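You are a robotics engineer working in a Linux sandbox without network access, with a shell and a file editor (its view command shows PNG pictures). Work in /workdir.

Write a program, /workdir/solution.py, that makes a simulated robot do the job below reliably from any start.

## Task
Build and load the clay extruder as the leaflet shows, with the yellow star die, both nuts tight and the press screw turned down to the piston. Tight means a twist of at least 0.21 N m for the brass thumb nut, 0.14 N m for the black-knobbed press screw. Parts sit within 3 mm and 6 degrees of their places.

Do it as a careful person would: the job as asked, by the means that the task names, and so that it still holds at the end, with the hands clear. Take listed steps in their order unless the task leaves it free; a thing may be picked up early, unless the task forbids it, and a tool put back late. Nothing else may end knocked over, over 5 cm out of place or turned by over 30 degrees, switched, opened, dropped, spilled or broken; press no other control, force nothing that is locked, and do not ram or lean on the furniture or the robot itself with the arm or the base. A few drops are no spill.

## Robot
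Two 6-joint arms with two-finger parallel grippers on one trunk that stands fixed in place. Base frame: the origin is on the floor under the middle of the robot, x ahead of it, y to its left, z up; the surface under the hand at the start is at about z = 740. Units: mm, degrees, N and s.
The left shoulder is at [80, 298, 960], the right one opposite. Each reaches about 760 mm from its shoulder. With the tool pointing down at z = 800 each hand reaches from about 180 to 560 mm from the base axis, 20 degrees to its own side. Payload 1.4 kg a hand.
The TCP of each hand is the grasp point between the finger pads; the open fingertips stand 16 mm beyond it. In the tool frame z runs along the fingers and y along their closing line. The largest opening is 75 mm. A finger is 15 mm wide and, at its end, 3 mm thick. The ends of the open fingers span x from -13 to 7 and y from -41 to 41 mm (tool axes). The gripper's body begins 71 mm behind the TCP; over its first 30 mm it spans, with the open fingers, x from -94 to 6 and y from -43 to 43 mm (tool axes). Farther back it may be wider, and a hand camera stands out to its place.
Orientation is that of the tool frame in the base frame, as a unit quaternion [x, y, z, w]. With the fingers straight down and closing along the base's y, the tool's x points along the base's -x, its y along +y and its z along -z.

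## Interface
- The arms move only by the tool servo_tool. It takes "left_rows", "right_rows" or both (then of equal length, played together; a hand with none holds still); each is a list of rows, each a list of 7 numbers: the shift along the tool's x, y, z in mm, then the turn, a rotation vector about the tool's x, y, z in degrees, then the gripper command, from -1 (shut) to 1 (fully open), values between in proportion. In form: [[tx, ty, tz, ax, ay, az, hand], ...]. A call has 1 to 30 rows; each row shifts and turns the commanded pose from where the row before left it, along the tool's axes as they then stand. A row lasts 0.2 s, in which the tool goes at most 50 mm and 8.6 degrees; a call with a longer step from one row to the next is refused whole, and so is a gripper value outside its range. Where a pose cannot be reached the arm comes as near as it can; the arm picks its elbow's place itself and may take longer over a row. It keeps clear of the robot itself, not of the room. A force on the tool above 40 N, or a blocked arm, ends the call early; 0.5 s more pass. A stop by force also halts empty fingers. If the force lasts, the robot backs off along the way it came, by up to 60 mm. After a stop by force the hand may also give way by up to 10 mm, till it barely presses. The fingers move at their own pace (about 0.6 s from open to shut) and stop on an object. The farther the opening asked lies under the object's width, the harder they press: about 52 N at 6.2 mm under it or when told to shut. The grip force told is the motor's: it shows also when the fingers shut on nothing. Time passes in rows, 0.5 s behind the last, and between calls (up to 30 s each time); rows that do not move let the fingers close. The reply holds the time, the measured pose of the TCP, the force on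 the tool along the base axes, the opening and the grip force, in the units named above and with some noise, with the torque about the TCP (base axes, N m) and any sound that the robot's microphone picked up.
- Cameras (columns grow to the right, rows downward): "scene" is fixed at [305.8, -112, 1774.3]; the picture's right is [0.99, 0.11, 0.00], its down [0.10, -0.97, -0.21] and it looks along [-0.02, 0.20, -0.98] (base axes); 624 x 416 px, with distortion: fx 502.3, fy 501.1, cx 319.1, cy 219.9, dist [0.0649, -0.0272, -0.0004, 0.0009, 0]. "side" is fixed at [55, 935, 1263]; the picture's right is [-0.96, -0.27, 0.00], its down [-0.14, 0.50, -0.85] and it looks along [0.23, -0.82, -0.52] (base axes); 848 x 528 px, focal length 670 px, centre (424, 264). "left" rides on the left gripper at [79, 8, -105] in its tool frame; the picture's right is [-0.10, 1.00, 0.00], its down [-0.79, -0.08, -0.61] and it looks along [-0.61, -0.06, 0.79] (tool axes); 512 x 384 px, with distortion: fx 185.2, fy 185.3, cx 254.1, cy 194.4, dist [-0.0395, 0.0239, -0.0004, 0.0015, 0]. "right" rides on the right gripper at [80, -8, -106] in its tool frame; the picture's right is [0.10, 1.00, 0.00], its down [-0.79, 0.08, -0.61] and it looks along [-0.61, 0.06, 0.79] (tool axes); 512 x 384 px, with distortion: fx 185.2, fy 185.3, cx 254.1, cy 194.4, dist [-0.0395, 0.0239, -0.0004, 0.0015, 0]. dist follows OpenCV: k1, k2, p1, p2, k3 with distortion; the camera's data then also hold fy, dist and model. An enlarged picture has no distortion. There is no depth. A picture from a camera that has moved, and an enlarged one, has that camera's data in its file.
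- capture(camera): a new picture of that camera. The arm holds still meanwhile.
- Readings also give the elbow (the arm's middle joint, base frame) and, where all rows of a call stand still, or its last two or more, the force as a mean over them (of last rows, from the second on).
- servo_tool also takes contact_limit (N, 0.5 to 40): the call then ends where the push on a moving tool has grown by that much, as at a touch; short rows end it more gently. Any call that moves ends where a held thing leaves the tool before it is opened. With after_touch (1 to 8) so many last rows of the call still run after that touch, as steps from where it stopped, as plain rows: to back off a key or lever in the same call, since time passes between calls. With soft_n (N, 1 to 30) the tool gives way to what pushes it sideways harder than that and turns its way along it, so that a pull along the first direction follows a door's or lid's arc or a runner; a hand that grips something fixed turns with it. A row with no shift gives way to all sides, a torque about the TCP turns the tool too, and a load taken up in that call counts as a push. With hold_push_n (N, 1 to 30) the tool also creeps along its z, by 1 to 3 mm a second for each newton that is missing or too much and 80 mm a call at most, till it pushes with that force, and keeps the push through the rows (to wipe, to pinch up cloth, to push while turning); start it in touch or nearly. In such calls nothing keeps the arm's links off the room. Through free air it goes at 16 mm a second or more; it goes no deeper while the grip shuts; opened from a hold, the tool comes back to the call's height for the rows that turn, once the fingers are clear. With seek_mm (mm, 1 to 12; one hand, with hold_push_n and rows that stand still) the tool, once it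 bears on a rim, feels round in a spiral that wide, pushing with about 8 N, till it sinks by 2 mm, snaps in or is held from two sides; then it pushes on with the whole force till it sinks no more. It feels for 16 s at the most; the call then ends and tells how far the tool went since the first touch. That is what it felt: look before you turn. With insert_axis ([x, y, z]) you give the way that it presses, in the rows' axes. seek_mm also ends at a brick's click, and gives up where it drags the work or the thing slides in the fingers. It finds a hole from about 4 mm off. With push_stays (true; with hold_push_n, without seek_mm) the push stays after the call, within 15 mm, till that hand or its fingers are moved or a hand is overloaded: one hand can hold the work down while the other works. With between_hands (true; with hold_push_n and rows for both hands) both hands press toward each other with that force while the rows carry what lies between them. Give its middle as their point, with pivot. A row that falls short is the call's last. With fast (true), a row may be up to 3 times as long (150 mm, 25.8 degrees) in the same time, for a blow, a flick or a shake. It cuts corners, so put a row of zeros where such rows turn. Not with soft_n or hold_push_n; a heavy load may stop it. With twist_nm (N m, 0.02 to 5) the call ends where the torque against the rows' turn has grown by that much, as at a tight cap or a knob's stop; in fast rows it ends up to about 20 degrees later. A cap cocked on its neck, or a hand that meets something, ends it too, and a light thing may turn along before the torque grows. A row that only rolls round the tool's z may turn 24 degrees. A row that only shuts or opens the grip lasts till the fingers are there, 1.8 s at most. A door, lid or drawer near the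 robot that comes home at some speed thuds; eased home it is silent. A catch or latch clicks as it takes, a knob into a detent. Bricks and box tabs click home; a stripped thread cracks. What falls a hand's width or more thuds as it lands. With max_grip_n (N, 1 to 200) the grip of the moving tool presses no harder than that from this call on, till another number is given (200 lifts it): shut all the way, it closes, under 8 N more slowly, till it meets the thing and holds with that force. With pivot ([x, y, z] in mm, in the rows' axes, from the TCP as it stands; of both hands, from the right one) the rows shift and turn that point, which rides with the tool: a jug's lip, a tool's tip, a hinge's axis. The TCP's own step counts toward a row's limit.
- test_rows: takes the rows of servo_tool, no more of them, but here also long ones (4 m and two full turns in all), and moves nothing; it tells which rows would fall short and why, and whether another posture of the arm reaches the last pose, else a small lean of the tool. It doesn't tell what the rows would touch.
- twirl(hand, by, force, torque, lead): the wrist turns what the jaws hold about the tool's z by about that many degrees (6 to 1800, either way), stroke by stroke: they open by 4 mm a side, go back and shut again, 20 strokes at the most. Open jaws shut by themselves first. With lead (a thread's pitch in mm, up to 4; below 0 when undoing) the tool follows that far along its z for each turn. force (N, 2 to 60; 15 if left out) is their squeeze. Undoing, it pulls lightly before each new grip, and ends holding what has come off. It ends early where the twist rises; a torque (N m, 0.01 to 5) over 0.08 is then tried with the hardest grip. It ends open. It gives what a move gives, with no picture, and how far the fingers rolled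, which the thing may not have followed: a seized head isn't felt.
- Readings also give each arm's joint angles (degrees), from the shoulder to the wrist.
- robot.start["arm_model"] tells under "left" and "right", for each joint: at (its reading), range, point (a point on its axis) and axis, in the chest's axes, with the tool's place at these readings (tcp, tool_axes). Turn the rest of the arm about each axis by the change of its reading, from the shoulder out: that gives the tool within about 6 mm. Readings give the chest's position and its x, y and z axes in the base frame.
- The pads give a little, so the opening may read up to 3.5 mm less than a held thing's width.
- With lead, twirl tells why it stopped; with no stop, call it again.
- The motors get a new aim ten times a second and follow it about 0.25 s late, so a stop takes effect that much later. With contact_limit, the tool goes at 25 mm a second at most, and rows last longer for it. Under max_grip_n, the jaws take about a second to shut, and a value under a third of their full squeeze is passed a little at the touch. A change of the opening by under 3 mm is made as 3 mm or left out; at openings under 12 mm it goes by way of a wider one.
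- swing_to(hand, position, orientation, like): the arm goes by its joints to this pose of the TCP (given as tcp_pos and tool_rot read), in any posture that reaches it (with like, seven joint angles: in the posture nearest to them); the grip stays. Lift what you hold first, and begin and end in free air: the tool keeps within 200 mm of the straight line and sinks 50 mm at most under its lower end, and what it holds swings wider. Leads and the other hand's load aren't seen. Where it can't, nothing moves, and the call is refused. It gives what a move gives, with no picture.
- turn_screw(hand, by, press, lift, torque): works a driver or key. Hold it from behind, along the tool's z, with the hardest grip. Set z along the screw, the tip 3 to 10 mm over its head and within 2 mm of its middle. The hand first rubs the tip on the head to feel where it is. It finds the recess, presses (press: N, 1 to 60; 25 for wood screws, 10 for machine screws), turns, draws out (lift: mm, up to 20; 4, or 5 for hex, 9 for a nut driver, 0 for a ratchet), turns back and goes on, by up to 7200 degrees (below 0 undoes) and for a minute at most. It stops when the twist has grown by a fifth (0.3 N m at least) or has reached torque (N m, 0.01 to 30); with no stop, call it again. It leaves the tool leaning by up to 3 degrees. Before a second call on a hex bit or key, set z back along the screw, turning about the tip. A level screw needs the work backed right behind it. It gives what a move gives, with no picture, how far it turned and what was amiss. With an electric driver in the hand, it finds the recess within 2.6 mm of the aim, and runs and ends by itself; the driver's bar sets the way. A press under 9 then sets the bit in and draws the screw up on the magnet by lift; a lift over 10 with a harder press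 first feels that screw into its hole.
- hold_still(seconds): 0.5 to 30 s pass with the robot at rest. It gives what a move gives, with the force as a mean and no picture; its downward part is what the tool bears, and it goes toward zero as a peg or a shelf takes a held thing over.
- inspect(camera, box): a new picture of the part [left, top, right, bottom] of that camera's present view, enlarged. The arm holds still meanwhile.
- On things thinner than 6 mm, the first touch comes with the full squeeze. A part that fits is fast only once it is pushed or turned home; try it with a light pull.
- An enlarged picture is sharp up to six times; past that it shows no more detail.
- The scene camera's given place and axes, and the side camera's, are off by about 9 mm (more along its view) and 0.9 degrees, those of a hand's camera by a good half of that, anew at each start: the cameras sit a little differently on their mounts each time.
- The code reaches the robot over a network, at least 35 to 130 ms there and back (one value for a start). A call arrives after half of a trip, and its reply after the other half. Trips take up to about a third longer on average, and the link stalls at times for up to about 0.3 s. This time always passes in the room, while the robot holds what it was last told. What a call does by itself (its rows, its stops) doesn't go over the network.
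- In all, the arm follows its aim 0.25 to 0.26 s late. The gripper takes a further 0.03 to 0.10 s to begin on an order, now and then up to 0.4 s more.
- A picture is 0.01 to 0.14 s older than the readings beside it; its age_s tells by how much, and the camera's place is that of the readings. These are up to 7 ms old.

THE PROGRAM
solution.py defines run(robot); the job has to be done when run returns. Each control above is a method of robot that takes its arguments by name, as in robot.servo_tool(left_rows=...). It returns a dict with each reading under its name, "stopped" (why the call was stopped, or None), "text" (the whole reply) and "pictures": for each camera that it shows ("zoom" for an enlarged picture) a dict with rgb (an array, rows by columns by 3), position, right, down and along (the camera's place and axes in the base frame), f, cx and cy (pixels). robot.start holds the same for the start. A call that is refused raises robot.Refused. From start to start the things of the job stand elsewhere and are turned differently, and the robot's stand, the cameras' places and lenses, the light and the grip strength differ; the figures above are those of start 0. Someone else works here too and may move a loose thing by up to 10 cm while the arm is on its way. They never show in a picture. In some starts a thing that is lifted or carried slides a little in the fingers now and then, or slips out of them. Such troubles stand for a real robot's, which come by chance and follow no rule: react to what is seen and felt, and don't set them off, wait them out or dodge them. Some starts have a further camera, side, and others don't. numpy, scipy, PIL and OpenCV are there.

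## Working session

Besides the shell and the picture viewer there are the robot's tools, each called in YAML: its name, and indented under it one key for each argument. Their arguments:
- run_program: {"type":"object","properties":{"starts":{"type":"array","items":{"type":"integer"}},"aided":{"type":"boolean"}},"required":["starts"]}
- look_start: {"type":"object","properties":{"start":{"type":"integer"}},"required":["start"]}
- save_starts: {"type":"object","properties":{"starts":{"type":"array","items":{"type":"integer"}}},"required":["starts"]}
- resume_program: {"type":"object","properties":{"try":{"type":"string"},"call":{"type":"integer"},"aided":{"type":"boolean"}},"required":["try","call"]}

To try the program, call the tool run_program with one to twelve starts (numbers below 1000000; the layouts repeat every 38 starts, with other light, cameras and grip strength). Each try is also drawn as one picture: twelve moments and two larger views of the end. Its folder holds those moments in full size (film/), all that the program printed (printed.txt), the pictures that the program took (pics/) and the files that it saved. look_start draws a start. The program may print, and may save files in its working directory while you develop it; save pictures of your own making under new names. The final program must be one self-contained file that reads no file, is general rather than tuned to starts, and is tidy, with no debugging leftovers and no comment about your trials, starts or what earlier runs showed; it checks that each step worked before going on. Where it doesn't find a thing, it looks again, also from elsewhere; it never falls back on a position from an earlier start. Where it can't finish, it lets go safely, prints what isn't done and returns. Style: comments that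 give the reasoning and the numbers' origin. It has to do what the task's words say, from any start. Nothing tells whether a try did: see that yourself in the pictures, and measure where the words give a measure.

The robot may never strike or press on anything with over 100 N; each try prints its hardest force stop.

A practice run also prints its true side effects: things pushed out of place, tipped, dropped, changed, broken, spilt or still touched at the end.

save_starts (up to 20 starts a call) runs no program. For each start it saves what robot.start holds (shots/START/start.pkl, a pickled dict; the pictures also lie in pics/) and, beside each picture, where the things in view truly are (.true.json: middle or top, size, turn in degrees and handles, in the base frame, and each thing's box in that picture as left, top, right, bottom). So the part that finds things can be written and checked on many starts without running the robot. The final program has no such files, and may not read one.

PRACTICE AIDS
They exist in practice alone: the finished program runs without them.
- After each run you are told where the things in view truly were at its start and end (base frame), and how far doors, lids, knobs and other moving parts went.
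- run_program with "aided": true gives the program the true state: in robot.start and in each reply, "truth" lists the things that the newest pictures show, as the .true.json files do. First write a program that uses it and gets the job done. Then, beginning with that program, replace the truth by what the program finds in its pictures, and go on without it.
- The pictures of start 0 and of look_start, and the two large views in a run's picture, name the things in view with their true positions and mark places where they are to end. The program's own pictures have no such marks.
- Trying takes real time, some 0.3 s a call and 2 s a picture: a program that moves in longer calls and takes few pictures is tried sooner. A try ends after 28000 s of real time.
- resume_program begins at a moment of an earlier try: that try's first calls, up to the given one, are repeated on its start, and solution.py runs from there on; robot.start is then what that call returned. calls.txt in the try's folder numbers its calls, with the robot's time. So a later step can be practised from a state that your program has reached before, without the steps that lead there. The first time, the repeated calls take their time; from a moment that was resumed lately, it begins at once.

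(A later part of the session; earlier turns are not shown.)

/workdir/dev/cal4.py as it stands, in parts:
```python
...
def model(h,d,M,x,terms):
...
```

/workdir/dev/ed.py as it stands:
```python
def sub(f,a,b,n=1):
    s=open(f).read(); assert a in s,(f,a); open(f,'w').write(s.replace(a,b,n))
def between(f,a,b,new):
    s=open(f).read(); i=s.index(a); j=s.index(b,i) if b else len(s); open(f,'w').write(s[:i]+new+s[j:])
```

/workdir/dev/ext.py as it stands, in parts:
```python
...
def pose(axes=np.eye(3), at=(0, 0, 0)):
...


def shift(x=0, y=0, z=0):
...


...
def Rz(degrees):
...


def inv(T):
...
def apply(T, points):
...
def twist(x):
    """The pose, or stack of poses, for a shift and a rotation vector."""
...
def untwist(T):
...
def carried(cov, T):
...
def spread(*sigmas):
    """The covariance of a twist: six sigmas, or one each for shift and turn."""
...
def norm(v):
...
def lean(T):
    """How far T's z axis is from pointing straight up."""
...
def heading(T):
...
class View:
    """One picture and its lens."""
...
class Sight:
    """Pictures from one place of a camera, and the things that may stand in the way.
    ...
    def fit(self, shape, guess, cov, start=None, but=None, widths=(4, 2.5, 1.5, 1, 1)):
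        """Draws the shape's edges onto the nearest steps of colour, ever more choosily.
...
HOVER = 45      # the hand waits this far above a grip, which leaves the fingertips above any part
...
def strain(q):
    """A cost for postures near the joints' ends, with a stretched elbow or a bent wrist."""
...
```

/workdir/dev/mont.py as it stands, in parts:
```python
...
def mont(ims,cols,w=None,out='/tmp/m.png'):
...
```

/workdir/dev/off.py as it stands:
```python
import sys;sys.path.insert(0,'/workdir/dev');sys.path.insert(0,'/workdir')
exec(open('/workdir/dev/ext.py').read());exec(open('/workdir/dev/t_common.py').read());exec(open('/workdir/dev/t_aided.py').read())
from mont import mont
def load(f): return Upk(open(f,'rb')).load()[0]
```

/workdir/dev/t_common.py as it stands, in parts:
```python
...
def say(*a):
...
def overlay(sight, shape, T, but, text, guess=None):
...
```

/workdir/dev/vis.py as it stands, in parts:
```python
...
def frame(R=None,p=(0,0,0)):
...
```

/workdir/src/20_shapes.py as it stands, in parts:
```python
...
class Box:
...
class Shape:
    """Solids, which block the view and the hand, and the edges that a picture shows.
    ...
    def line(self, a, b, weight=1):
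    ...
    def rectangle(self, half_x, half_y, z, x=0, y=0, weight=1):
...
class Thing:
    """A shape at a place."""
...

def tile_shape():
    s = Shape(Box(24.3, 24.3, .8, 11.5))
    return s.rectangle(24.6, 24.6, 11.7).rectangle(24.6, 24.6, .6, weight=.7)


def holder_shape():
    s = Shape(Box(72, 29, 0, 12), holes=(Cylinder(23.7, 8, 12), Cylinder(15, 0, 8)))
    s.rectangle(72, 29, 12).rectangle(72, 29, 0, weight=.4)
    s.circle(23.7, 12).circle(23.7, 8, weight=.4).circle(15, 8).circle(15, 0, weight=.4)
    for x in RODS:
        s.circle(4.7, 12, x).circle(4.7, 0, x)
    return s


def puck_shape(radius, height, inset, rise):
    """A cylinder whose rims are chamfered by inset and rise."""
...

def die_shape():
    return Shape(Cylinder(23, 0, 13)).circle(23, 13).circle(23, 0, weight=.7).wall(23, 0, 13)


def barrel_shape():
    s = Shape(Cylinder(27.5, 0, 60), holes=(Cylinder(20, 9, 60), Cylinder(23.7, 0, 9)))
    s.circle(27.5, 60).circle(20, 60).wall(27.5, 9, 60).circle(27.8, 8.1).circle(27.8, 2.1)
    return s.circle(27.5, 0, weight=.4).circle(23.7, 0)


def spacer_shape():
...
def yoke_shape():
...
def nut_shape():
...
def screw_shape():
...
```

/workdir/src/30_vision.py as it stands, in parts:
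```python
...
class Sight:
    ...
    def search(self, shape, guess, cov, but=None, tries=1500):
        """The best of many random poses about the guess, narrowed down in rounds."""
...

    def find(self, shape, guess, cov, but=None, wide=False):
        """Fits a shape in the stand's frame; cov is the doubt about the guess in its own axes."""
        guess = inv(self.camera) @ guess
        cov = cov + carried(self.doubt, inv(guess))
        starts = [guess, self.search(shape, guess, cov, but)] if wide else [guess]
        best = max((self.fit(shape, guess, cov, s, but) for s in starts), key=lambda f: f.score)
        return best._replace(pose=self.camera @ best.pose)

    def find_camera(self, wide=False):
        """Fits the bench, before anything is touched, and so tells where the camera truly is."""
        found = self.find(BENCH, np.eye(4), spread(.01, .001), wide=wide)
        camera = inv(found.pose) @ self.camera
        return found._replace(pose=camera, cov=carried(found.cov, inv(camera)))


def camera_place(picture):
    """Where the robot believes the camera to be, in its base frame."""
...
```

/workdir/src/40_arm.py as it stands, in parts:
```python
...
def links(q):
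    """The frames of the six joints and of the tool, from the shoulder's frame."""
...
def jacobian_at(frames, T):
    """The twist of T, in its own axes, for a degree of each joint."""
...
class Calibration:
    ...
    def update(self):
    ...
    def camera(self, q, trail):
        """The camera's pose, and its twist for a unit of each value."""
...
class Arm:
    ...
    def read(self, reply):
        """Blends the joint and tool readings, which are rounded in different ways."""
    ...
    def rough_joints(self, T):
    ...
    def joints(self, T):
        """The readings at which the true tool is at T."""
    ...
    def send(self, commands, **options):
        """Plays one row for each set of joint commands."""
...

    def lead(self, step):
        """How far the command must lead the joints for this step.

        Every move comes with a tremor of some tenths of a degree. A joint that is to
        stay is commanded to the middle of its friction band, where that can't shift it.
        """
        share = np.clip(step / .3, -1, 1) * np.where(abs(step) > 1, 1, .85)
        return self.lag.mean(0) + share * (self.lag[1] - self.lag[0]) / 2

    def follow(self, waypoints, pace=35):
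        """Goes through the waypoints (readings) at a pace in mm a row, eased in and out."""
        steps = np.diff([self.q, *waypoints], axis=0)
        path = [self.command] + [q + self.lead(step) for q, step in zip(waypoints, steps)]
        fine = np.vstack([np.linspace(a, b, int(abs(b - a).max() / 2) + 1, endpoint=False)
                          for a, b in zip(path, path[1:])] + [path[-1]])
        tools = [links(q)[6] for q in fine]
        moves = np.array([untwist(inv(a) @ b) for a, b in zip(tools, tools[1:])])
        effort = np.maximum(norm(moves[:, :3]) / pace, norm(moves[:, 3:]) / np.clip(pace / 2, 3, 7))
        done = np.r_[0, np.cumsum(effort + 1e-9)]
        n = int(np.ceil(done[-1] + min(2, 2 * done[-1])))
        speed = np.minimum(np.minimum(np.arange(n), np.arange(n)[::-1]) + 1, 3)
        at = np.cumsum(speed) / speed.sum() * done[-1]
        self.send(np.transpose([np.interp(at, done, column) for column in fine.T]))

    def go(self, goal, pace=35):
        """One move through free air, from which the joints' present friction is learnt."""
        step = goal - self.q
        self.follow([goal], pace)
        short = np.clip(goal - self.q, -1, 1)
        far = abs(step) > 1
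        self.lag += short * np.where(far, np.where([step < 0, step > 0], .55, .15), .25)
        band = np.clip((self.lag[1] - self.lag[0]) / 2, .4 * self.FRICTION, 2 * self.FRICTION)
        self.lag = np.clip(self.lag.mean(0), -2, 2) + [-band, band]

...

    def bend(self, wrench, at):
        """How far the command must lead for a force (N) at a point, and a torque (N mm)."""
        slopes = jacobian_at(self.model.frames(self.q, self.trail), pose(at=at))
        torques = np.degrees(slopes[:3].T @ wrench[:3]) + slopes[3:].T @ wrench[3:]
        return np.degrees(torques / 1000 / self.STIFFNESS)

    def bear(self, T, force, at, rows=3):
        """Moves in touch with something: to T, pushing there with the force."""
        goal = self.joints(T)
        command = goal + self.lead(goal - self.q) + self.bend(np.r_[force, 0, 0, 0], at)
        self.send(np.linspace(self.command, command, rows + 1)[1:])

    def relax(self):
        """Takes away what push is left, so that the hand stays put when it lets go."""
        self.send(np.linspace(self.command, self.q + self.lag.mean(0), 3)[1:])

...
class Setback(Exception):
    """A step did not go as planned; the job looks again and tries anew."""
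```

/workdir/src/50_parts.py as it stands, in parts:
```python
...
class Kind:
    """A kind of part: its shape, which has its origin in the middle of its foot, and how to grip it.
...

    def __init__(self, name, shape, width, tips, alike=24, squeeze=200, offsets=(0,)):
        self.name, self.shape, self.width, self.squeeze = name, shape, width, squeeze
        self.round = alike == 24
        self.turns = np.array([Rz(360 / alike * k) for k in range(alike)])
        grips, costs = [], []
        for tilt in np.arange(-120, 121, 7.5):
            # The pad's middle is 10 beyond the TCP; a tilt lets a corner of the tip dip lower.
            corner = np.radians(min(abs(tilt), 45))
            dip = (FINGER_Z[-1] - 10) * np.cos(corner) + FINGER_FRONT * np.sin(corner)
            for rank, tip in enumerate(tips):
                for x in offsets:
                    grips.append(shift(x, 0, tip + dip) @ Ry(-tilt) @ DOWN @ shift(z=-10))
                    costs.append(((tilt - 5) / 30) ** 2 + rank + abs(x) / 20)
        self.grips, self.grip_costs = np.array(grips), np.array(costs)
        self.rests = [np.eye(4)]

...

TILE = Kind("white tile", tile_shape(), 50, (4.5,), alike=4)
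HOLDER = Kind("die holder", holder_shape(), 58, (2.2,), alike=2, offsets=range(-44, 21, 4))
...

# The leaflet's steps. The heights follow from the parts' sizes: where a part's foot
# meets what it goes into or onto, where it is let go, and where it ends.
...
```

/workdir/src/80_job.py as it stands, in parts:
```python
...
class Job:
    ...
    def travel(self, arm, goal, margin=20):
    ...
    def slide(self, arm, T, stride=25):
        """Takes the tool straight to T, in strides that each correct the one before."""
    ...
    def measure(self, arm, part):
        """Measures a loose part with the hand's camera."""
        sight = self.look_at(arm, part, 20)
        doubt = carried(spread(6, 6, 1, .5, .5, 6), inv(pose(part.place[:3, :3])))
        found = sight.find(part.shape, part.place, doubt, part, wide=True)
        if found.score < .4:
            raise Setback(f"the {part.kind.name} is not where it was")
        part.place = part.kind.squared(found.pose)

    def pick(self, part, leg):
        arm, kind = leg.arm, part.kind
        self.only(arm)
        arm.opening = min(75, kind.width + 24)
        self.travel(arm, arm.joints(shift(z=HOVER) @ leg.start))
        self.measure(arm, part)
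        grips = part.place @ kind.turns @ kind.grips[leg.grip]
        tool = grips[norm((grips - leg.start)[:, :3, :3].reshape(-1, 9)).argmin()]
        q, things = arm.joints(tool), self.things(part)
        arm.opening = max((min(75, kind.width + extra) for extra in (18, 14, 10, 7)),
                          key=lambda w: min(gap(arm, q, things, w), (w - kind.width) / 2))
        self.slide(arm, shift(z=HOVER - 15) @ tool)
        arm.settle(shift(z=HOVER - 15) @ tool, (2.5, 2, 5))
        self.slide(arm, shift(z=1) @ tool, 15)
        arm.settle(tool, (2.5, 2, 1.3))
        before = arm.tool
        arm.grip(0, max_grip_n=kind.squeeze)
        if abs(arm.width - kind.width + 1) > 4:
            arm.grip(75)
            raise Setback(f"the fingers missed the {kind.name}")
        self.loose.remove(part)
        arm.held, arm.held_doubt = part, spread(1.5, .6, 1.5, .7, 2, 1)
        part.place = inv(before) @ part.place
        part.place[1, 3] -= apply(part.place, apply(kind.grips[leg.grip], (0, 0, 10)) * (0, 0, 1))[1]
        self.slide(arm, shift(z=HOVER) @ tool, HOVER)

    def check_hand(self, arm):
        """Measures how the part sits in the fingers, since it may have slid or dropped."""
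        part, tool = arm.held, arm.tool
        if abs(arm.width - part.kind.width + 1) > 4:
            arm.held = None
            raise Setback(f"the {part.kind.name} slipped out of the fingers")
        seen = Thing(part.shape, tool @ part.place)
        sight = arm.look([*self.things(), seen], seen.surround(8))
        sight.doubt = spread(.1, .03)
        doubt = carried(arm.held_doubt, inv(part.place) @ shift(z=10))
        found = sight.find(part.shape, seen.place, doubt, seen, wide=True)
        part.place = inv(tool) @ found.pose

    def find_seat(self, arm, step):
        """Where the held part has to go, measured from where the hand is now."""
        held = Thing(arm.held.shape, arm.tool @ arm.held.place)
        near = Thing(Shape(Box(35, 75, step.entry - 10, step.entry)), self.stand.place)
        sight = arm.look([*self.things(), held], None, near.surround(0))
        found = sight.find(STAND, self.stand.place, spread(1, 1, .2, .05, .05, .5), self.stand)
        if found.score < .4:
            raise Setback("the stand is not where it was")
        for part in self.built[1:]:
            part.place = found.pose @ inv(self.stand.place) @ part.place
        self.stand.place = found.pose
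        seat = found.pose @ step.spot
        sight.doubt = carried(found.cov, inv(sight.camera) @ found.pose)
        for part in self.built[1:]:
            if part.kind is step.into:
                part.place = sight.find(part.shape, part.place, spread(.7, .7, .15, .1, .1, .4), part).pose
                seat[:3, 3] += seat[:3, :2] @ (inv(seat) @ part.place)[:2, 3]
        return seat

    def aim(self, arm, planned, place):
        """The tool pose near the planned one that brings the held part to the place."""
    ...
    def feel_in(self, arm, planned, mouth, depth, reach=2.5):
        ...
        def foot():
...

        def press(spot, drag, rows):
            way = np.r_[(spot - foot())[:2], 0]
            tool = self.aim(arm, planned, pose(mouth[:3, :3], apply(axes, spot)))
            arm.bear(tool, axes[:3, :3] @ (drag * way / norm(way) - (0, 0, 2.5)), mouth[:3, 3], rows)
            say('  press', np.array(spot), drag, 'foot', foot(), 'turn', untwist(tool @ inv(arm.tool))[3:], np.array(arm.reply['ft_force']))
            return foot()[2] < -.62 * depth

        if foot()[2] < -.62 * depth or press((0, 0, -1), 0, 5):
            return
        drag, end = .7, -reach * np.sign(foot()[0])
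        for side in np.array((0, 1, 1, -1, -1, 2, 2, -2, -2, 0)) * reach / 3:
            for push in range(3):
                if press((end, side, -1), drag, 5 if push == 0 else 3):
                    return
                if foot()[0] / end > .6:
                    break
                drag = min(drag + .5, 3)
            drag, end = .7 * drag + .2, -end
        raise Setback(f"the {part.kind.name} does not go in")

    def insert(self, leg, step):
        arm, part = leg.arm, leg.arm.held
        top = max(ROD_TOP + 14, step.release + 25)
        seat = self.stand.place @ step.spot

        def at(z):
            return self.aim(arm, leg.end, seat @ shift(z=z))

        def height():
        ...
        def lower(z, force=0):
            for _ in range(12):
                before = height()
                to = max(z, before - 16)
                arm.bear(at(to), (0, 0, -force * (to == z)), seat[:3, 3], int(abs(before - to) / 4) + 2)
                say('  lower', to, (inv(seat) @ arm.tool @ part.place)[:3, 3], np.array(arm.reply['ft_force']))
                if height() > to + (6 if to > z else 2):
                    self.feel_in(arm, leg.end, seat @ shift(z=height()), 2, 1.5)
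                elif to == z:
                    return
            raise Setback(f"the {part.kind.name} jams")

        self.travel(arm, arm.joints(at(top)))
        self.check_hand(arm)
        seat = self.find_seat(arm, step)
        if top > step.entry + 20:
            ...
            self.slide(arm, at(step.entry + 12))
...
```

run_program:
  starts: [0,5,2]
  aided: true

```text
start 0: the program ran to its end; ended at 462 s after 370 calls; force stops 0; side effects: ex yoke is still touched; picture: runs/018_start0/film.png
truly, at the start (base frame, mm): white catch tile middle [243.0, 205.0, 758.0], turned -90.0 degrees; silver die holder middle [262.0, 478.0, 758.0], turned 166.0 degrees; yellow star die middle [477.0, 147.0, 758.0], turned -162.0 degrees; aluminium barrel middle [343.0, 285.0, 782.0], turned -90.0 degrees; terracotta clay slug middle [258.0, 340.0, 772.0], turned -169.0 degrees; black piston middle [421.0, 391.0, 764.0], turned -174.0 degrees; steel spacer tube middle [438.0, 280.0, 789.0], turned -90.0 degrees; steel spacer tube middle [438.0, 350.0, 789.0], turned -90.0 degrees; red yoke middle [354.0, -65.0, 759.0], turned 97.0 degrees; brass thumb nut middle [291.0, -203.0, 759.0], turned 71.0 degrees; brass thumb nut middle [465.0, -135.0, 759.0], turned -75.0 degrees; black-knobbed press screw middle [529.0, -16.0, 755.0], turned -2.0 degrees; green strip die middle [238.0, -35.0, 758.0], turned -90.0 degrees; blue coil die middle [238.0, 125.0, 758.0], turned -90.0 degrees; extruder parts board middle [338.0, 120.0, 761.0], turned -90.0 degrees; red extruder stand middle [383.0, 120.0, 827.0], turned -90.0 degrees
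truly, at the end (base frame, mm): white catch tile middle [384.0, 122.0, 767.0], turned 0.0 degrees; silver die holder middle [384.0, 122.0, 800.0], turned 90.0 degrees; yellow star die middle [385.0, 122.0, 808.0], turned -120.0 degrees; aluminium barrel middle [385.0, 122.0, 836.0], turned -166.0 degrees; terracotta clay slug middle [384.0, 122.0, 835.0], turned 89.0 degrees; black piston middle [385.0, 122.0, 867.0], turned 77.0 degrees; steel spacer tube middle [384.0, 179.0, 843.0], turned -105.0 degrees; steel spacer tube middle [384.0, 65.0, 843.0], turned -142.0 degrees; red yoke middle [384.0, 104.0, 907.0], turned 89.0 degrees; brass thumb nut middle [291.0, -202.0, 759.0], turned 71.0 degrees; brass thumb nut middle [465.0, -134.0, 759.0], turned -75.0 degrees; black-knobbed press screw middle [529.0, -16.0, 755.0], turned -2.0 degrees; red extruder stand middle [384.0, 122.0, 827.0], turned -90.0 degrees; extruder parts board middle [338.0, 121.0, 761.0], turned -90.0 degrees; blue coil die middle [238.0, 126.0, 758.0], turned -90.0 degrees; green strip die middle [238.0, -34.0, 758.0], turned -90.0 degrees

start 5: the program ran to its end; ended at 224 s after 178 calls; force stops 0; side effects: ex star die is still touched; picture: runs/018_start5/film.png
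truly, at the start (base frame, mm): white catch tile middle [378.0, 155.0, 758.0], turned 1.0 degrees; silver die holder middle [377.0, 359.0, 758.0], turned 140.0 degrees; yellow star die middle [411.0, -5.0, 758.0], turned 28.0 degrees; aluminium barrel middle [449.0, 237.0, 782.0], turned 89.0 degrees; terracotta clay slug middle [495.0, 389.0, 772.0], turned 52.0 degrees; black piston middle [490.0, 489.0, 752.0], turned -173.0 degrees; steel spacer tube middle [588.0, 230.0, 789.0], turned -90.0 degrees; steel spacer tube middle [588.0, 300.0, 789.0], turned -90.0 degrees; red yoke middle [505.0, -114.0, 759.0], turned 93.0 degrees; brass thumb nut middle [566.0, -242.0, 759.0], turned 137.0 degrees; brass thumb nut middle [621.0, -193.0, 759.0], turned -83.0 degrees; black-knobbed press screw middle [607.0, -64.0, 767.0], turned -85.0 degrees; green strip die middle [388.0, -85.0, 758.0], turned -90.0 degrees; blue coil die middle [388.0, 75.0, 758.0], turned -90.0 degrees; extruder parts board middle [488.0, 70.0, 761.0], turned -90.0 degrees; red extruder stand middle [533.0, 70.0, 827.0], turned -90.0 degrees
truly, at the end (base frame, mm): white catch tile middle [533.0, 70.0, 767.0], turned 0.0 degrees; silver die holder middle [533.0, 71.0, 801.0], turned 90.0 degrees; yellow star die middle [527.0, 71.0, 812.0], turned 59.0 degrees; aluminium barrel middle [449.0, 237.0, 782.0], turned 89.0 degrees; terracotta clay slug middle [495.0, 389.0, 772.0], turned 52.0 degrees; black piston middle [490.0, 489.0, 752.0], turned -173.0 degrees; steel spacer tube middle [588.0, 230.0, 789.0], turned -90.0 degrees; steel spacer tube middle [588.0, 300.0, 789.0], turned -90.0 degrees; red yoke middle [505.0, -114.0, 759.0], turned 93.0 degrees; brass thumb nut middle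 [566.0, -242.0, 759.0], turned 137.0 degrees; brass thumb nut middle [621.0, -193.0, 759.0], turned -83.0 degrees; black-knobbed press screw middle [607.0, -64.0, 767.0], turned -86.0 degrees; red extruder stand middle [533.0, 70.0, 827.0], turned -90.0 degrees; extruder parts board middle [488.0, 70.0, 761.0], turned -90.0 degrees; blue coil die middle [388.0, 75.0, 758.0], turned -90.0 degrees; green strip die middle [388.0, -85.0, 758.0], turned -90.0 degrees

start 2: the program ran to its end; ended at 320 s after 258 calls; force stops 0; side effects: none; picture: runs/018_start2/film.png
truly, at the start (base frame, mm): white catch tile middle [326.0, 220.0, 758.0], turned -178.0 degrees; silver die holder middle [318.0, 410.0, 758.0], turned 109.0 degrees; yellow star die middle [338.0, 45.0, 758.0], turned -90.0 degrees; aluminium barrel middle [443.0, 285.0, 782.0], turned -90.0 degrees; terracotta clay slug middle [572.0, 452.0, 772.0], turned 71.0 degrees; black piston middle [418.0, 406.0, 764.0], turned -176.0 degrees; steel spacer tube middle [538.0, 280.0, 789.0], turned -90.0 degrees; steel spacer tube middle [538.0, 350.0, 789.0], turned -90.0 degrees; red yoke middle [409.0, -56.0, 759.0], turned -77.0 degrees; brass thumb nut middle [309.0, -259.0, 759.0], turned -141.0 degrees; brass thumb nut middle [303.0, -125.0, 759.0], turned 165.0 degrees; black-knobbed press screw middle [493.0, -118.0, 767.0], turned 98.0 degrees; green strip die middle [338.0, -35.0, 758.0], turned -90.0 degrees; blue coil die middle [338.0, 125.0, 758.0], turned -90.0 degrees; extruder parts board middle [438.0, 120.0, 761.0], turned -90.0 degrees; red extruder stand middle [483.0, 120.0, 827.0], turned -90.0 degrees
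truly, at the end (base frame, mm): white catch tile middle [483.0, 119.0, 767.0], turned -180.0 degrees; silver die holder middle [482.0, 120.0, 800.0], turned -90.0 degrees; yellow star die middle [481.0, 121.0, 808.0], turned -45.0 degrees; aluminium barrel middle [481.0, 121.0, 836.0], turned -165.0 degrees; terracotta clay slug middle [481.0, 121.0, 835.0], turned 44.0 degrees; black piston middle [418.0, 406.0, 764.0], turned -176.0 degrees; steel spacer tube middle [538.0, 280.0, 789.0], turned -90.0 degrees; steel spacer tube middle [538.0, 350.0, 789.0], turned -90.0 degrees; red yoke middle [409.0, -56.0, 759.0], turned -77.0 degrees; brass thumb nut middle [309.0, -259.0, 759.0], turned -140.0 degrees; brass thumb nut middle [303.0, -125.0, 759.0], turned 165.0 degrees; black-knobbed press screw middle [488.0, -118.0, 767.0], turned 144.0 degrees; red extruder stand middle [483.0, 120.0, 827.0], turned -90.0 degrees; blue coil die middle [338.0, 125.0, 758.0], turned -90.0 degrees; extruder parts board middle [438.0, 120.0, 761.0], turned -90.0 degrees
```

```bash
cd /workdir; f(){ cut -c1-170 | grep -v -e CHECKP -e TRUTH -e File -e '~~' | sed 's/  */ /g'; }; echo == 0; sed -n '/ROUTE yoke/,$p' runs/018_start0/log.txt | f | head -22; echo; grep -e "seat \[" runs/018_start0/log.txt | f;  echo == 5; sed -n '/ROUTE yellow/,$p' runs/018_start5/log.txt | f | tail -32; echo == 2;  tail -9 runs/018_start2/log.txt | f
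```

```text
== 0
[330 409s] ROUTE yoke left 2.22 [ 17.41 0. 18.8 0. -15. 0. ] None 0.06
[332 412s] measure yoke [ 0.62 -0.16 -0.79] 0.07
[333 413s] settled 0 [ 0.01 0.32 -0.57 -0.13 0.02 0.03]
[336 417s] settled 1 [ 0.11 -1.81 -0.43 -0.12 -0.14 -0.19]
[340 425s] hand 35.8 [ 2.38 0.58 0.98 -0.1 -2.51 -0.44] foot [1.72 0.45 1.88]
[342 425s] seat [ 0.24 -1.39 -0.87 -0.06 -0.11 -0.37] off [0. 0.]
[348 432s] settled 6 [-5.91 20.84 2.05 4.15 1.12 1.2 ]
[349 433s] press [ 0 0 -1] 0 foot [ 7.68 -20.7 -2.58] turn [ 4.54 -0.56 1.44] [ 0.6 -8.6 3. ]
[350 435s] press [ 0 0 -1] 0 foot [ 8.48 -21.02 13.77] turn [4.97 0.05 1.47] [-1.1 -7.2 13.1]
[351 436s] press [-1.5 0. -1. ] 0.7 foot [ 8.59 -21.57 13.77] turn [5.42 0.5 1.63] [-2. -8.1 12.5]
[352 437s] press [-1.5 0. -1. ] 1.2 foot [ 7.22 -22.27 13.36] turn [5.34 0.14 1.63] [-2.7 -7.5 10.5]
[353 439s] press [-1.5 0. -1. ] 1.7 foot [ 7.2 -22.84 13.43] turn [5.47 0.08 1.74] [-2.6 -8.4 11.1]
[354 440s] press [ 1.5 0.5 -1. ] 1.74 foot [ 7.38 -22.97 13.5 ] turn [5.48 0.06 1.74] [-4.9 -8.5 8.8]
[355 442s] press [-1.5 0.5 -1. ] 1.42 foot [ 7.36 -22.96 13.47] turn [5.41 0.06 1.68] [-2.1 -8.7 11. ]
[356 443s] press [-1.5 0.5 -1. ] 1.92 foot [ 7.46 -23.09 13.46] turn [5.48 0.04 1.76] [-1.6 -9.5 11.2]
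[357 444s] press [-1.5 0.5 -1. ] 2.42 foot [ 7.28 -23.29 13.14] turn [5.67 0.06 1.72] [-4.4 -8.6 9.4]
[358 446s] press [ 1.5 -0.5 -1. ] 2.24 foot [ 7.37 -23.08 13.45] turn [ 5.43 -0.35 1.6 ] [-5. -7.8 8.1]
[359 447s] press [-1.5 -0.5 -1. ] 1.77 foot [ 8.3 -21.96 13.36] turn [ 5.47 -0.05 1.58] [-1.2 -9.1 11.6]
[360 448s] press [-1.5 -0.5 -1. ] 2.27 foot [ 7.38 -21.99 13.36] turn [5.71 0.19 1.53] [-2.4 -7.7 10.5]
[361 450s] press [-1.5 -0.5 -1. ] 2.77 foot [ 7.23 -22.71 13.18] turn [5.77 0.09 1.59] [-3.2 -7.5 9.8]
[362 451s] press [ 1.5 1. -1. ] 2.3 foot [ 7.08 -22.54 13.45] turn [ 5.45 -0.49 1.48] [-5.5 -8.2 6.7]
[363 453s] press [-1.5 1. -1. ] 1.81 foot [ 8.02 -22.23 13.5 ] turn [ 5.5 -0.23 1.51] [-2.1 -9.7 12.6]

[77 89s] seat [-2.28 1.18 -0.75 0.1 0.04 0.01] off [0. 0.]
[87 99s] seat [-0.64 -0.05 -0.43 -0.06 -0.11 -0.06] off [0. 0.]
[120 145s] seat [ 1.89 -0.82 0.67 -0.15 -0.26 0.07] off [0. 0.]
[151 186s] seat [ 0.23 -0.39 -0.1 -0.34 -0.11 0.15] off [-0.55 0.55]
[160 194s] seat [ 0.53 1.5 -0.27 -0.15 -0.12 0.16] off [-0.5 0.54]
[187 228s] seat [ 0.35 -1.2 -0.49 -0.26 -0.05 0.01] off [-0.52 1.69]
[196 237s] seat [ 1.09 -0.08 -0.56 -0.19 0.01 0.08] off [-0.33 1.17]
[229 282s] seat [ 0.89 -0.46 -0.12 -0.26 -0.03 -0.06] off [ 1.08 -0.79]
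[236 287s] seat [ 0.64 0.52 -0.56 -0.15 -0.01 0.01] off [ 1.01 -0.68]
[258 319s] seat [ 0.41 0.37 -1.24 -0.11 0.11 -0.06] off [ 1.42 -1.05]
[265 324s] seat [ 2.3 0.18 -0.2 -0.19 -0.12 -0.05] off [ 1.43 -1.06]
[286 350s] seat [ 0.72 -0.42 0.12 -0.12 -0.14 -0.15] off [0. 0.]
[315 388s] seat [ 0.73 -0.73 -0.13 -0.09 -0.33 -0.21] off [0. 0.]
[342 425s] seat [ 0.24 -1.39 -0.87 -0.06 -0.11 -0.37] off [0. 0.]
== 5
[138 173s] ROUTE yellow star die left 4.74 [ -5. 0. 22.95 0. -30. 0. ] None 0.18
[140 178s] measure yellow star die [-0.26 -0.34 -0.61] 0.13
[141 179s] settled 0 [-0.91 0.05 -1.76 0.41 0.66 0.31]
[144 183s] settled 0 [ 0.43 0.38 -0.41 0.31 -0.18 -0.22]
[149 191s] hand 45.0 [-2.9 0.58 0.75 -0.03 1.04 0.01] foot [-2.48 0.59 0.62]
[151 191s] seat [ 0.67 1.56 0.12 0.03 -0.14 0.06] off [-0.28 0.77]
[155 196s] settled 4 [-0.75 -0.42 0.56 -0.3 -1.09 -0.06]
[160 202s] hand 45.0 [-0.43 0.15 0.72 -0.09 -0.23 0.08] foot [-0.53 0.19 0.74]
[162 202s] seat [ 0.89 0.8 0.11 -0.02 -0.22 0.02] off [-0.29 0.67]
[163 203s] settled 1 [ 0.27 -0.34 -0.4 0.09 -0.35 0.14]
[164 204s] press [ 0 0 -1] 0 foot [-3.38 0.32 -1.53] turn [-0.44 -0.89 0.16] [-2.5 0.7 6. ]
[165 206s] press [ 2.5 0. -1. ] 0.7 foot [ 0.54 1.02 -1.73] turn [-0.3 -0.47 0.09] [-4.6 3.2 2.5]
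[166 207s] press [ 2.5 0. -1. ] 1.2 foot [ 2.46 -1.26 -1.79] turn [ 0.33 -0.22 -0.25] [-2.9 2.1 -0.1]
[167 208s] press [-2.5 0.83 -1. ] 1.04 foot [-2.75 2.15 -0.4 ] turn [-0.09 0.21 -0.32] [ 2.3 -0.9 0.9]
[168 210s] press [ 2.5 0.83 -1. ] 0.93 foot [ 1.51 -0.78 -2.2 ] turn [-0.04 -0.32 0.11] [-1.2 -0.1 1.1]
[169 212s] press [-2.5 -0.83 -1. ] 0.85 foot [ 1.19 0.45 -0.63] turn [ 0.41 0.62 -0.01] [ 4. -2.1 1.7]
[170 213s] press [-2.5 -0.83 -1. ] 1.35 foot [ 1.2 0.62 -0.23] turn [ 0.38 0.76 -0.21] [ 5.1 -2.1 -0.4]
[171 214s] press [-2.5 -0.83 -1. ] 1.85 foot [ 0.94 0.67 -0.86] turn [ 0.28 0.72 -0.29] [0.2 1.6 0.8]
[172 216s] press [ 2.5 -0.83 -1. ] 1.84 foot [ 1.72 -6.06 -1.41] turn [ 0.35 -0.74 0.57] [-3. 2.3 1.6]
[173 217s] press [-2.5 1.67 -1. ] 1.49 foot [-2.18 -0.9 -1. ] turn [ 0.32 -0.15 0.15] [ 3.7 -4. 1. ]
[174 219s] press [ 2.5 1.67 -1. ] 1.24 foot [ 0.9 5.36 -1.26] turn [-0.33 -0.23 -0.42] [-2.9 1.2 2.4]
[175 220s] press [ 2.5 1.67 -1. ] 1.74 foot [ 2.04 -3.91 -0.87] turn [ 0.72 -0.47 0.56] [0.4 0.5 1. ]
[176 221s] press [-2.5 -1.67 -1. ] 1.42 foot [-3.8 -0.98 -1.78] turn [-0.16 -0.42 -0.01] [ 2.9 -2.7 1.7]
[177 223s] press [ 2.5 -1.67 -1. ] 1.19 foot [ 1.79 -2.05 -1.3 ] turn [-0.23 -0.34 -0.05] [-3.6 1.8 0.1]
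[178 224s] press [-2.5 0. -1. ] 1.04 foot [-2.77 -0.49 -1.57] turn [ 0. -0.05 -0.13] [ 2.8 -3.1 0.8]
[178 224s] Traceback (most recent call last):
 if place is None: job.insert(leg, step); break
 self.feel_in(arm, leg.end, seat @ shift(z=step.entry), min(step.entry - step.release, 4))
 raise Setback(f"the {part.kind.name} does not go in")
<run_path>.Setback: the yellow star die does not go in

== 2
 self.measure(arm, part)
 b = part.place.copy(); _me(self, arm, part); say(' measure', part.kind.name, (part.place - b)[:3, 3], lean(part.place))
 raise Setback(f"the {part.kind.name} is not where it was")
<run_path>.Setback: the piston is not where it was
```

```bash
cd /workdir && grep -h "hand\|ROUTE" runs/018_start2/log.txt | cut -c1-60 | sed 's/  */ /g' | tail -4; python3 dev/mont.py 3 512 runs/018_start5/fits/0140*die.jpg runs/018_start5/fits/0149*die.jpg runs/018_start5/fits/0160*die.jpg $(ls runs/018_start2/fits/*piston.jpg | tail -1)  $(ls runs/018_start2/fits/*slug.jpg | tail -2|head -1) $(ls runs/018_start0/fits/*yoke.jpg | tail -1)
```

```text
[221 276s] ROUTE clay slug left 3.88 [ -2.59 0. 40.8 
[239 301s] hand 36.4 [ 0.48 -0.31 1.11 -0.01 0.4 0.03]
[245 306s] hand 36.4 [-0.03 0.01 0.01 -0.06 0.24 0.03]
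[256 316s] ROUTE piston left 3.26 [ -2.59 0. 30.3 0.
```

View /tmp/m.png

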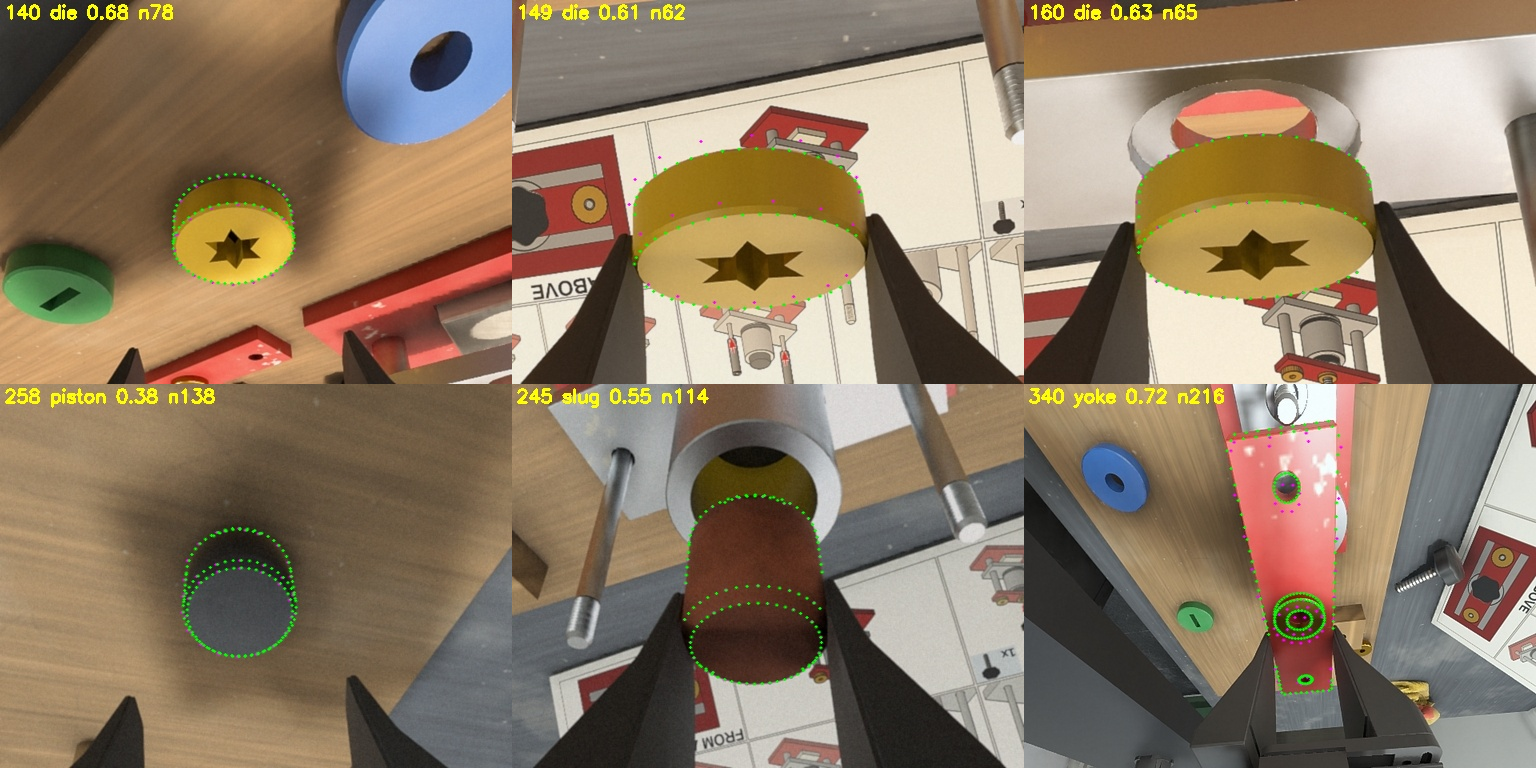

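```bash
cd /workdir && cat > dev/refine.py <<'E'
exec(open('/workdir/dev/off.py').read())
import glob
from scipy.optimize import minimize
def mk(n,d):
    o=object.__new__(globals()[n]); o.__dict__.update(d); return o
def sights(name,pat='runs/0*'):
    out=[]
    for f in sorted(glob.glob(f'/workdir/{pat}/fits/*_{name}.pkl')):
        d=pickle.load(open(f,'rb'))
        if 'hid' not in d: continue
        png,ff,c=d['views'][-1]
        v=View(dict(rgb=cv2.imdecode(png,1),f=ff,cx=c[0]+.5,cy=c[1]+.5))
        hid=[Thing(Shape(*[mk(*s) for s in so]),p) for so,p in d['hid']]
        P=d['fit'][0]
        hid=[h for h in hid if not (norm(h.place[:3,3]-P[:3,3])<6 and abs(h.shape.reach-30)<1e-9)]
        kind='hand' if d['doubt'][0,0]==.1**2 else 'table' if P[2,3]<5 else 'seat'
        out.append(dict(f=f,sight=Sight([v],d['camera'],d['doubt'],hid),P=P,kind=kind,score=d['fit'][2],guess=d['guess']))
    return out
def refit(s,shape):
    S=s['sight']; P=s['P'].copy()
    if s['kind']=='table':
        P=shift(*P[:2,3],0 if P[2,3]>-6 else -12)@Rz(heading(P)); C=inv(S.camera)@P
        cov=spread(3,3,.02,.01,.01,3)+carried(spread(.3,.06),inv(C))
    else: C=inv(S.camera)@P; cov=spread(3,1)
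    f=S.fit(shape,C,cov,s.get('last',inv(S.camera)@s['P']),widths=(2,1.5,1.2,1.2))
    return f
def refine(name,build,x0,step=.4,kinds=('table','hand'),most=16,minscore=.3,iters=120):
    ss=[s for s in sights(name) if s['kind'] in kinds and s['score']>minscore and (s['kind']!='table' or lean(s['P'])<3)]
    ss=ss[::max(1,len(ss)//most)]
    def obj(x):
        sh=build(*x); return -np.mean([refit(s,sh).score for s in ss])
    x0=np.array(x0,float)
    for r in range(2):
        for s in ss: s['last']=refit(s,build(*x0)).pose
        res=minimize(obj,x0,method='Nelder-Mead',options=dict(initial_simplex=np.vstack([x0,x0+np.eye(len(x0))*step]),maxfev=iters//2,xatol=.03,fatol=1e-3))
        print(name,len(ss),x0,'->',res.x,round(-res.fun,3)); x0=res.x; step=-step/2
    sh=build(*x0); ims=[]
    for s in ss:
        f=refit(s,sh); s['new']=s['sight'].camera@f.pose
        if s['kind']=='hand': print('   ray shift vs guess',round((f.pose[:3,3]-(inv(s['sight'].camera)@s['guess'])[:3,3])@(f.pose[:3,3]/norm(f.pose[:3,3])),2),end=';')
        ims.append(overlay(s['sight'],sh,s['new'],None,f"{f.score:.2f}"))
    print()
    return x0,ims,ss
E
cat > /tmp/a.py <<'E'
exec(open('/workdir/dev/refine.py').read())
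x,ims,ss=refine('die',puck_shape,(23,13,.8,.8))
def tile(h,t,c,d):
    s=Shape(Box(h,h,d,t-d),Box(h-c,h-c,0,t)); s.rectangle(h-c,h-c,t).rectangle(h,h,t-d).rectangle(h,h,d)
    for i in (1,-1):
        for j in (1,-1): s.line((i*(h-.4),j*(h-.4),2),(i*(h-.4),j*(h-.4),t-2),.5)
    return s
x2,ims2,ss=refine('tile',tile,(25,12,1,1))
x3,ims3,ss=refine('piston',puck_shape,(19.5,24,1.4,2))
x4,ims4,ss=refine('slug',puck_shape,(19,40,2.5,3))
def crop(im): return im
mont([ims[1],ims[3],ims2[1],ims2[4],ims3[1],ims4[1]],3,512)
E
time python3 /tmp/a.py
```

```text
die 15 [23.  13.   0.8  0.8] -> [23.09 13.07  0.94  0.97] 0.673
die 15 [23.09 13.07  0.94  0.97] -> [23.1  13.06  1.02  0.99] 0.673
   ray shift vs guess 1.47;   ray shift vs guess 0.05;   ray shift vs guess 0.85;   ray shift vs guess 0.88;   ray shift vs guess -0.04;   ray shift vs guess -0.96;   ray shift vs guess -0.86;   ray shift vs guess -0.88;   ray shift vs guess -0.03;   ray shift vs guess -1.74;
tile 21 [25. 12.  1.  1.] -> [25.16 12.11  0.26  1.  ] 0.653
tile 21 [25.16 12.11  0.26  1.  ] -> [25.16 12.1   0.26  1.  ] 0.653
   ray shift vs guess 1.07;   ray shift vs guess 2.14;   ray shift vs guess 2.14;   ray shift vs guess 1.86;   ray shift vs guess 2.39;   ray shift vs guess 2.06;   ray shift vs guess 1.91;   ray shift vs guess 2.18;   ray shift vs guess 1.09;   ray shift vs guess 2.13;   ray shift vs guess 1.29;   ray shift vs guess 1.67;   ray shift vs guess 1.73;   ray shift vs guess 2.22;
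piston 7 [19.5 24.   1.4  2. ] -> [19.34 23.97  1.25  1.39] 0.558
piston 7 [19.34 23.97  1.25  1.39] -> [19.33 23.99  1.25  1.38] 0.558
   ray shift vs guess -0.47;   ray shift vs guess -0.41;   ray shift vs guess -1.49;   ray shift vs guess -0.43;
slug 10 [19.  40.   2.5  3. ] -> [19.05 40.39  2.38  2.86] 0.569
slug 10 [19.05 40.39  2.38  2.86] -> [19.05 40.44  2.38  2.83] 0.569
   ray shift vs guess -0.12;   ray shift vs guess 0.98;   ray shift vs guess 1.27;   ray shift vs guess 1.02;   ray shift vs guess 2.06;   ray shift vs guess 1.24;
real	0m58.278s
user	0m57.140s
sys	0m0.239s
```

View /tmp/m.png

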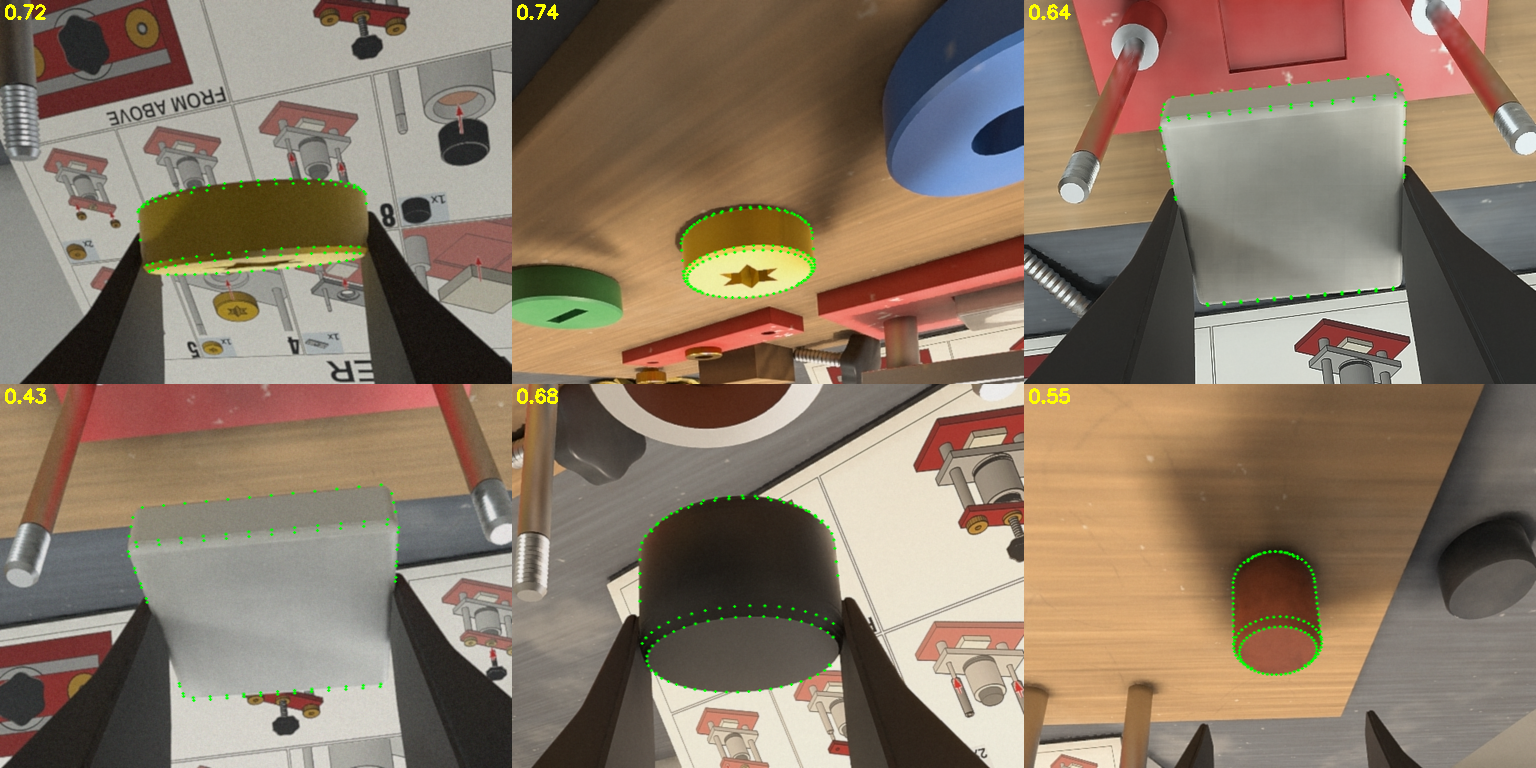

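```bash
cd /workdir && python3 - <<'E'
exec(open('dev/ed.py').read())
f='src/20_shapes.py'
between(f,"def tile_shape","def holder_shape",'''def tile_shape():
    s = Shape(Box(24.9, 24.9, .9, 11.1), Box(24.1, 24.1, 0, 12))      # its edges are rounded
    for half, z in ((24.1, 0), (24.9, .9), (24.9, 11.1), (24.1, 12)):
        s.rectangle(half, half, z, weight=.7)
    return s


''')
between(f,"def die_shape","def barrel_shape","")
f='src/50_parts.py'
between(f,"TILE = Kind","# The leaflet's steps",'''TILE = Kind("white tile", tile_shape(), .7, 50, (4.5,), alike=4)
HOLDER = Kind("die holder", holder_shape(), 2.4, 58, (2.2,), alike=2, offsets=range(-44, 21, 4))
DIE = Kind("yellow star die", puck_shape(23, 13, 1, 1), .3, 46, (6.2,))
BARREL = Kind("barrel", barrel_shape(), 1.7, 55, (35, 44))
SLUG = Kind("clay slug", puck_shape(19, 40, 2.4, 2.7), .8, 38, (24,), squeeze=15)
PISTON = Kind("piston", puck_shape(19.3, 24, 1.3, 1.4), .4, 38.6, (13.5,))
SPACER = Kind("spacer", spacer_shape(), .8, 15.6, (48, 57))
YOKE = Kind("yoke", yoke_shape(), 3.9, 36, (2,), alike=2, offsets=(0, -20, 20))
NUT = Kind("thumb nut", nut_shape(), .6, 29, (5,))
SCREW = Kind("press screw", screw_shape(), .8, 43, (57,))

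''')
sub(f,"shape, width, tips, alike","shape, weight, width, tips, alike")
sub(f,"self.name, self.shape, self.width, self.squeeze = name, shape, width, squeeze","self.name, self.shape, self.weight, self.width, self.squeeze = name, shape, weight, width, squeeze")
f='src/30_vision.py'
between(f,"    def find(self","    def find_camera",'''    def find(self, shape, guess, cov, but=None, wide=False):
        """Fits a shape in the stand's frame; cov is the doubt about the guess in its own axes.

        Blur makes a thing look some tenths of a mm too large or small, so that part
        of its seeming distance is taken for an illusion and removed again.
        """
        guess = inv(self.camera) @ guess
        cov = cov + carried(self.doubt, inv(guess))
        ray = np.r_[shape.middle - inv(guess)[:3, 3], 0, 0, 0] * .35 / shape.reach
        loose = cov + np.outer(ray, ray)
        starts = [guess, self.search(shape, guess, loose, but)] if wide else [guess]
        best = max((self.fit(shape, guess, loose, s, but) for s in starts), key=lambda f: f.score)
        moved = cov @ np.linalg.solve(loose, untwist(inv(guess) @ best.pose))
        return best._replace(pose=self.camera @ guess @ twist(moved))

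''')
f='src/40_arm.py'
between(f,"    def lead(self","    def follow(",'''    def bend(self, q, force, at):
        """How far the command must lead for a force at a point given in the tool's frame."""
        frames = self.model.shoulder @ links(q)
        slopes = jacobian_at(frames, pose(at=apply(frames[6], at)))[:3]
        return np.degrees(np.degrees(slopes.T @ force) / 1000 / self.STIFFNESS)

    def lead(self, q, step):
        """The command that ends a step of the joints at q, against friction and the load.

        Every move comes with a tremor of some tenths of a degree. A joint that is to
        stay is commanded to the middle of its friction band, where that can't shift it.
        """
        share = np.clip(step / .3, -1, 1) * np.where(abs(step) > 1, 1, .85)
        command = q + self.lag.mean(0) + share * (self.lag[1] - self.lag[0]) / 2
        return command + self.bend(q, (0, 0, self.held.kind.weight), self.held.middle) if self.held else command

''')
sub(f,"[q + self.lead(step) for","[self.lead(q, step) for")
between(f,"    def bend(self, wrench","    def relax",'''    def bear(self, T, force, at, rows=3):
        """Moves in touch with something: to T, pushing with the force at a point of the tool's frame."""
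        goal = self.joints(T)
        command = self.lead(goal, goal - self.q) + self.bend(goal, force, at)
        self.send(np.linspace(self.command, command, rows + 1)[1:])

''')
sub(f,"""        short = np.clip(goal - self.q, -1, 1)
""","""        if norm((links(goal) - links(self.q))[6, :3, 3]) > 16:
            raise Setback(f"something is in the {self.name} hand's way")
        short = np.clip(goal - self.q, -1, 1)
""")
f='src/80_job.py'
between(f,"        def press(spot","    def insert",'''        def press(spot, drag, rows):
            tool = self.aim(arm, planned, pose(mouth[:3, :3], apply(axes, spot)))
            arm.bear(tool, axes[:3, :3] @ (drag, 0, -2.5), part.place[:3, 3], rows)
            say('  press', np.array(spot), drag, 'foot', foot(), 'turn', untwist(tool @ inv(arm.tool))[3:], np.array(arm.reply['ft_force']))
            return foot()[2] < -.62 * depth

        if foot()[2] < -.62 * depth or press((0, 0, -1), 0, 5):
            return
        drag, way = .6, -np.sign(foot()[0])
        for sweep, side in enumerate(np.array((0, 1, 1, -1, -1, 2, 2, -2, -2, 0)) * reach / 3):
            end = reach * min(1 + sweep / 4, 1.6)
            for push in range(3):
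                if press((way * end, side, -1), way * drag, 5 if push == 0 else 3):
                    return
                if way * foot()[0] > .6 * end:
                    break
                drag = min(drag + .5, 3)
            drag, way = .7 * drag + .2, -way
        raise Setback(f"the {part.kind.name} does not go in")

''')
sub(f,"(0, 0, -force * (to == z)), seat[:3, 3],","(0, 0, -force * (to == z)), part.place[:3, 3],")
sub(f,"arm.held, arm.held_doubt = part, spread(1.5, .6, 1.5, .7, 2, 1)","arm.held = part")
sub(f,"        self.slide(arm, shift(z=HOVER) @ tool, HOVER)\n","        arm.gripped = part.place\n        self.slide(arm, shift(z=HOVER) @ tool, HOVER)\n")
between(f,"        doubt = carried(arm.held_doubt","    def find_seat",'''        # A round part may roll a little between the pads as they close, but it keeps its height.
        upright = pose(inv(arm.gripped)[:3, :3], inv(arm.gripped @ shift(z=-10))[:3, 3])
        doubt = carried(spread(.4, 1, .4, .7, 1.5, .8), inv(arm.gripped) @ shift(z=10))
        along = np.cross(inv(arm.gripped)[:3, 1], (0, 0, 1))
        doubt[:3, :3] += np.outer(along, along) * (1.5 if part.kind.round else .5) ** 2
        found = sight.find(part.shape, tool @ arm.gripped, doubt, seen, wide=True)
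        part.place = inv(tool) @ found.pose

''')
sub(f,"        upright = pose(inv(arm.gripped)[:3, :3], inv(arm.gripped @ shift(z=-10))[:3, 3])\n","")
sub(f,"if found.score < .4:\n            raise Setback(f\"the {part.kind.name} is not","if found.score < .25:\n            raise Setback(f\"the {part.kind.name} is not")
sub(f,"        self.travel(arm, arm.joints(at(top)))\n","""        extra = next((dz for dz in (14, 7) if strain(arm.rough_joints(at(top + dz))) < 8), 0)
        self.travel(arm, arm.joints(at(top + extra)))
""")
s=open('dev/t_aided.py').read()
s+='''_pk = Job.pick
def pk(self, part, leg):
    arm = leg.arm; _pk(self, part, leg)
    if WEIGH:
        T = arm.tool; tr = []
        for dz in (25, 0):
            arm.follow([arm.joints(shift(z=dz) @ T)], 12); tr.append(-arm.trail - arm.lag.mean(0))
        b = arm.bend(arm.q, (0, 0, 1), part.middle); w = (1, 1, 1, .3, 0, 0)
        say('WEIGHT', part.kind.name, (b * w) @ np.mean(tr, 0) / ((b * w) @ b))
Job.pick = pk; WEIGH = True
'''
open('dev/t_aided.py','w').write(s)
E
python3 build.py t_common.py t_aided.py t_exp3.py
```

```text
(no output)
```

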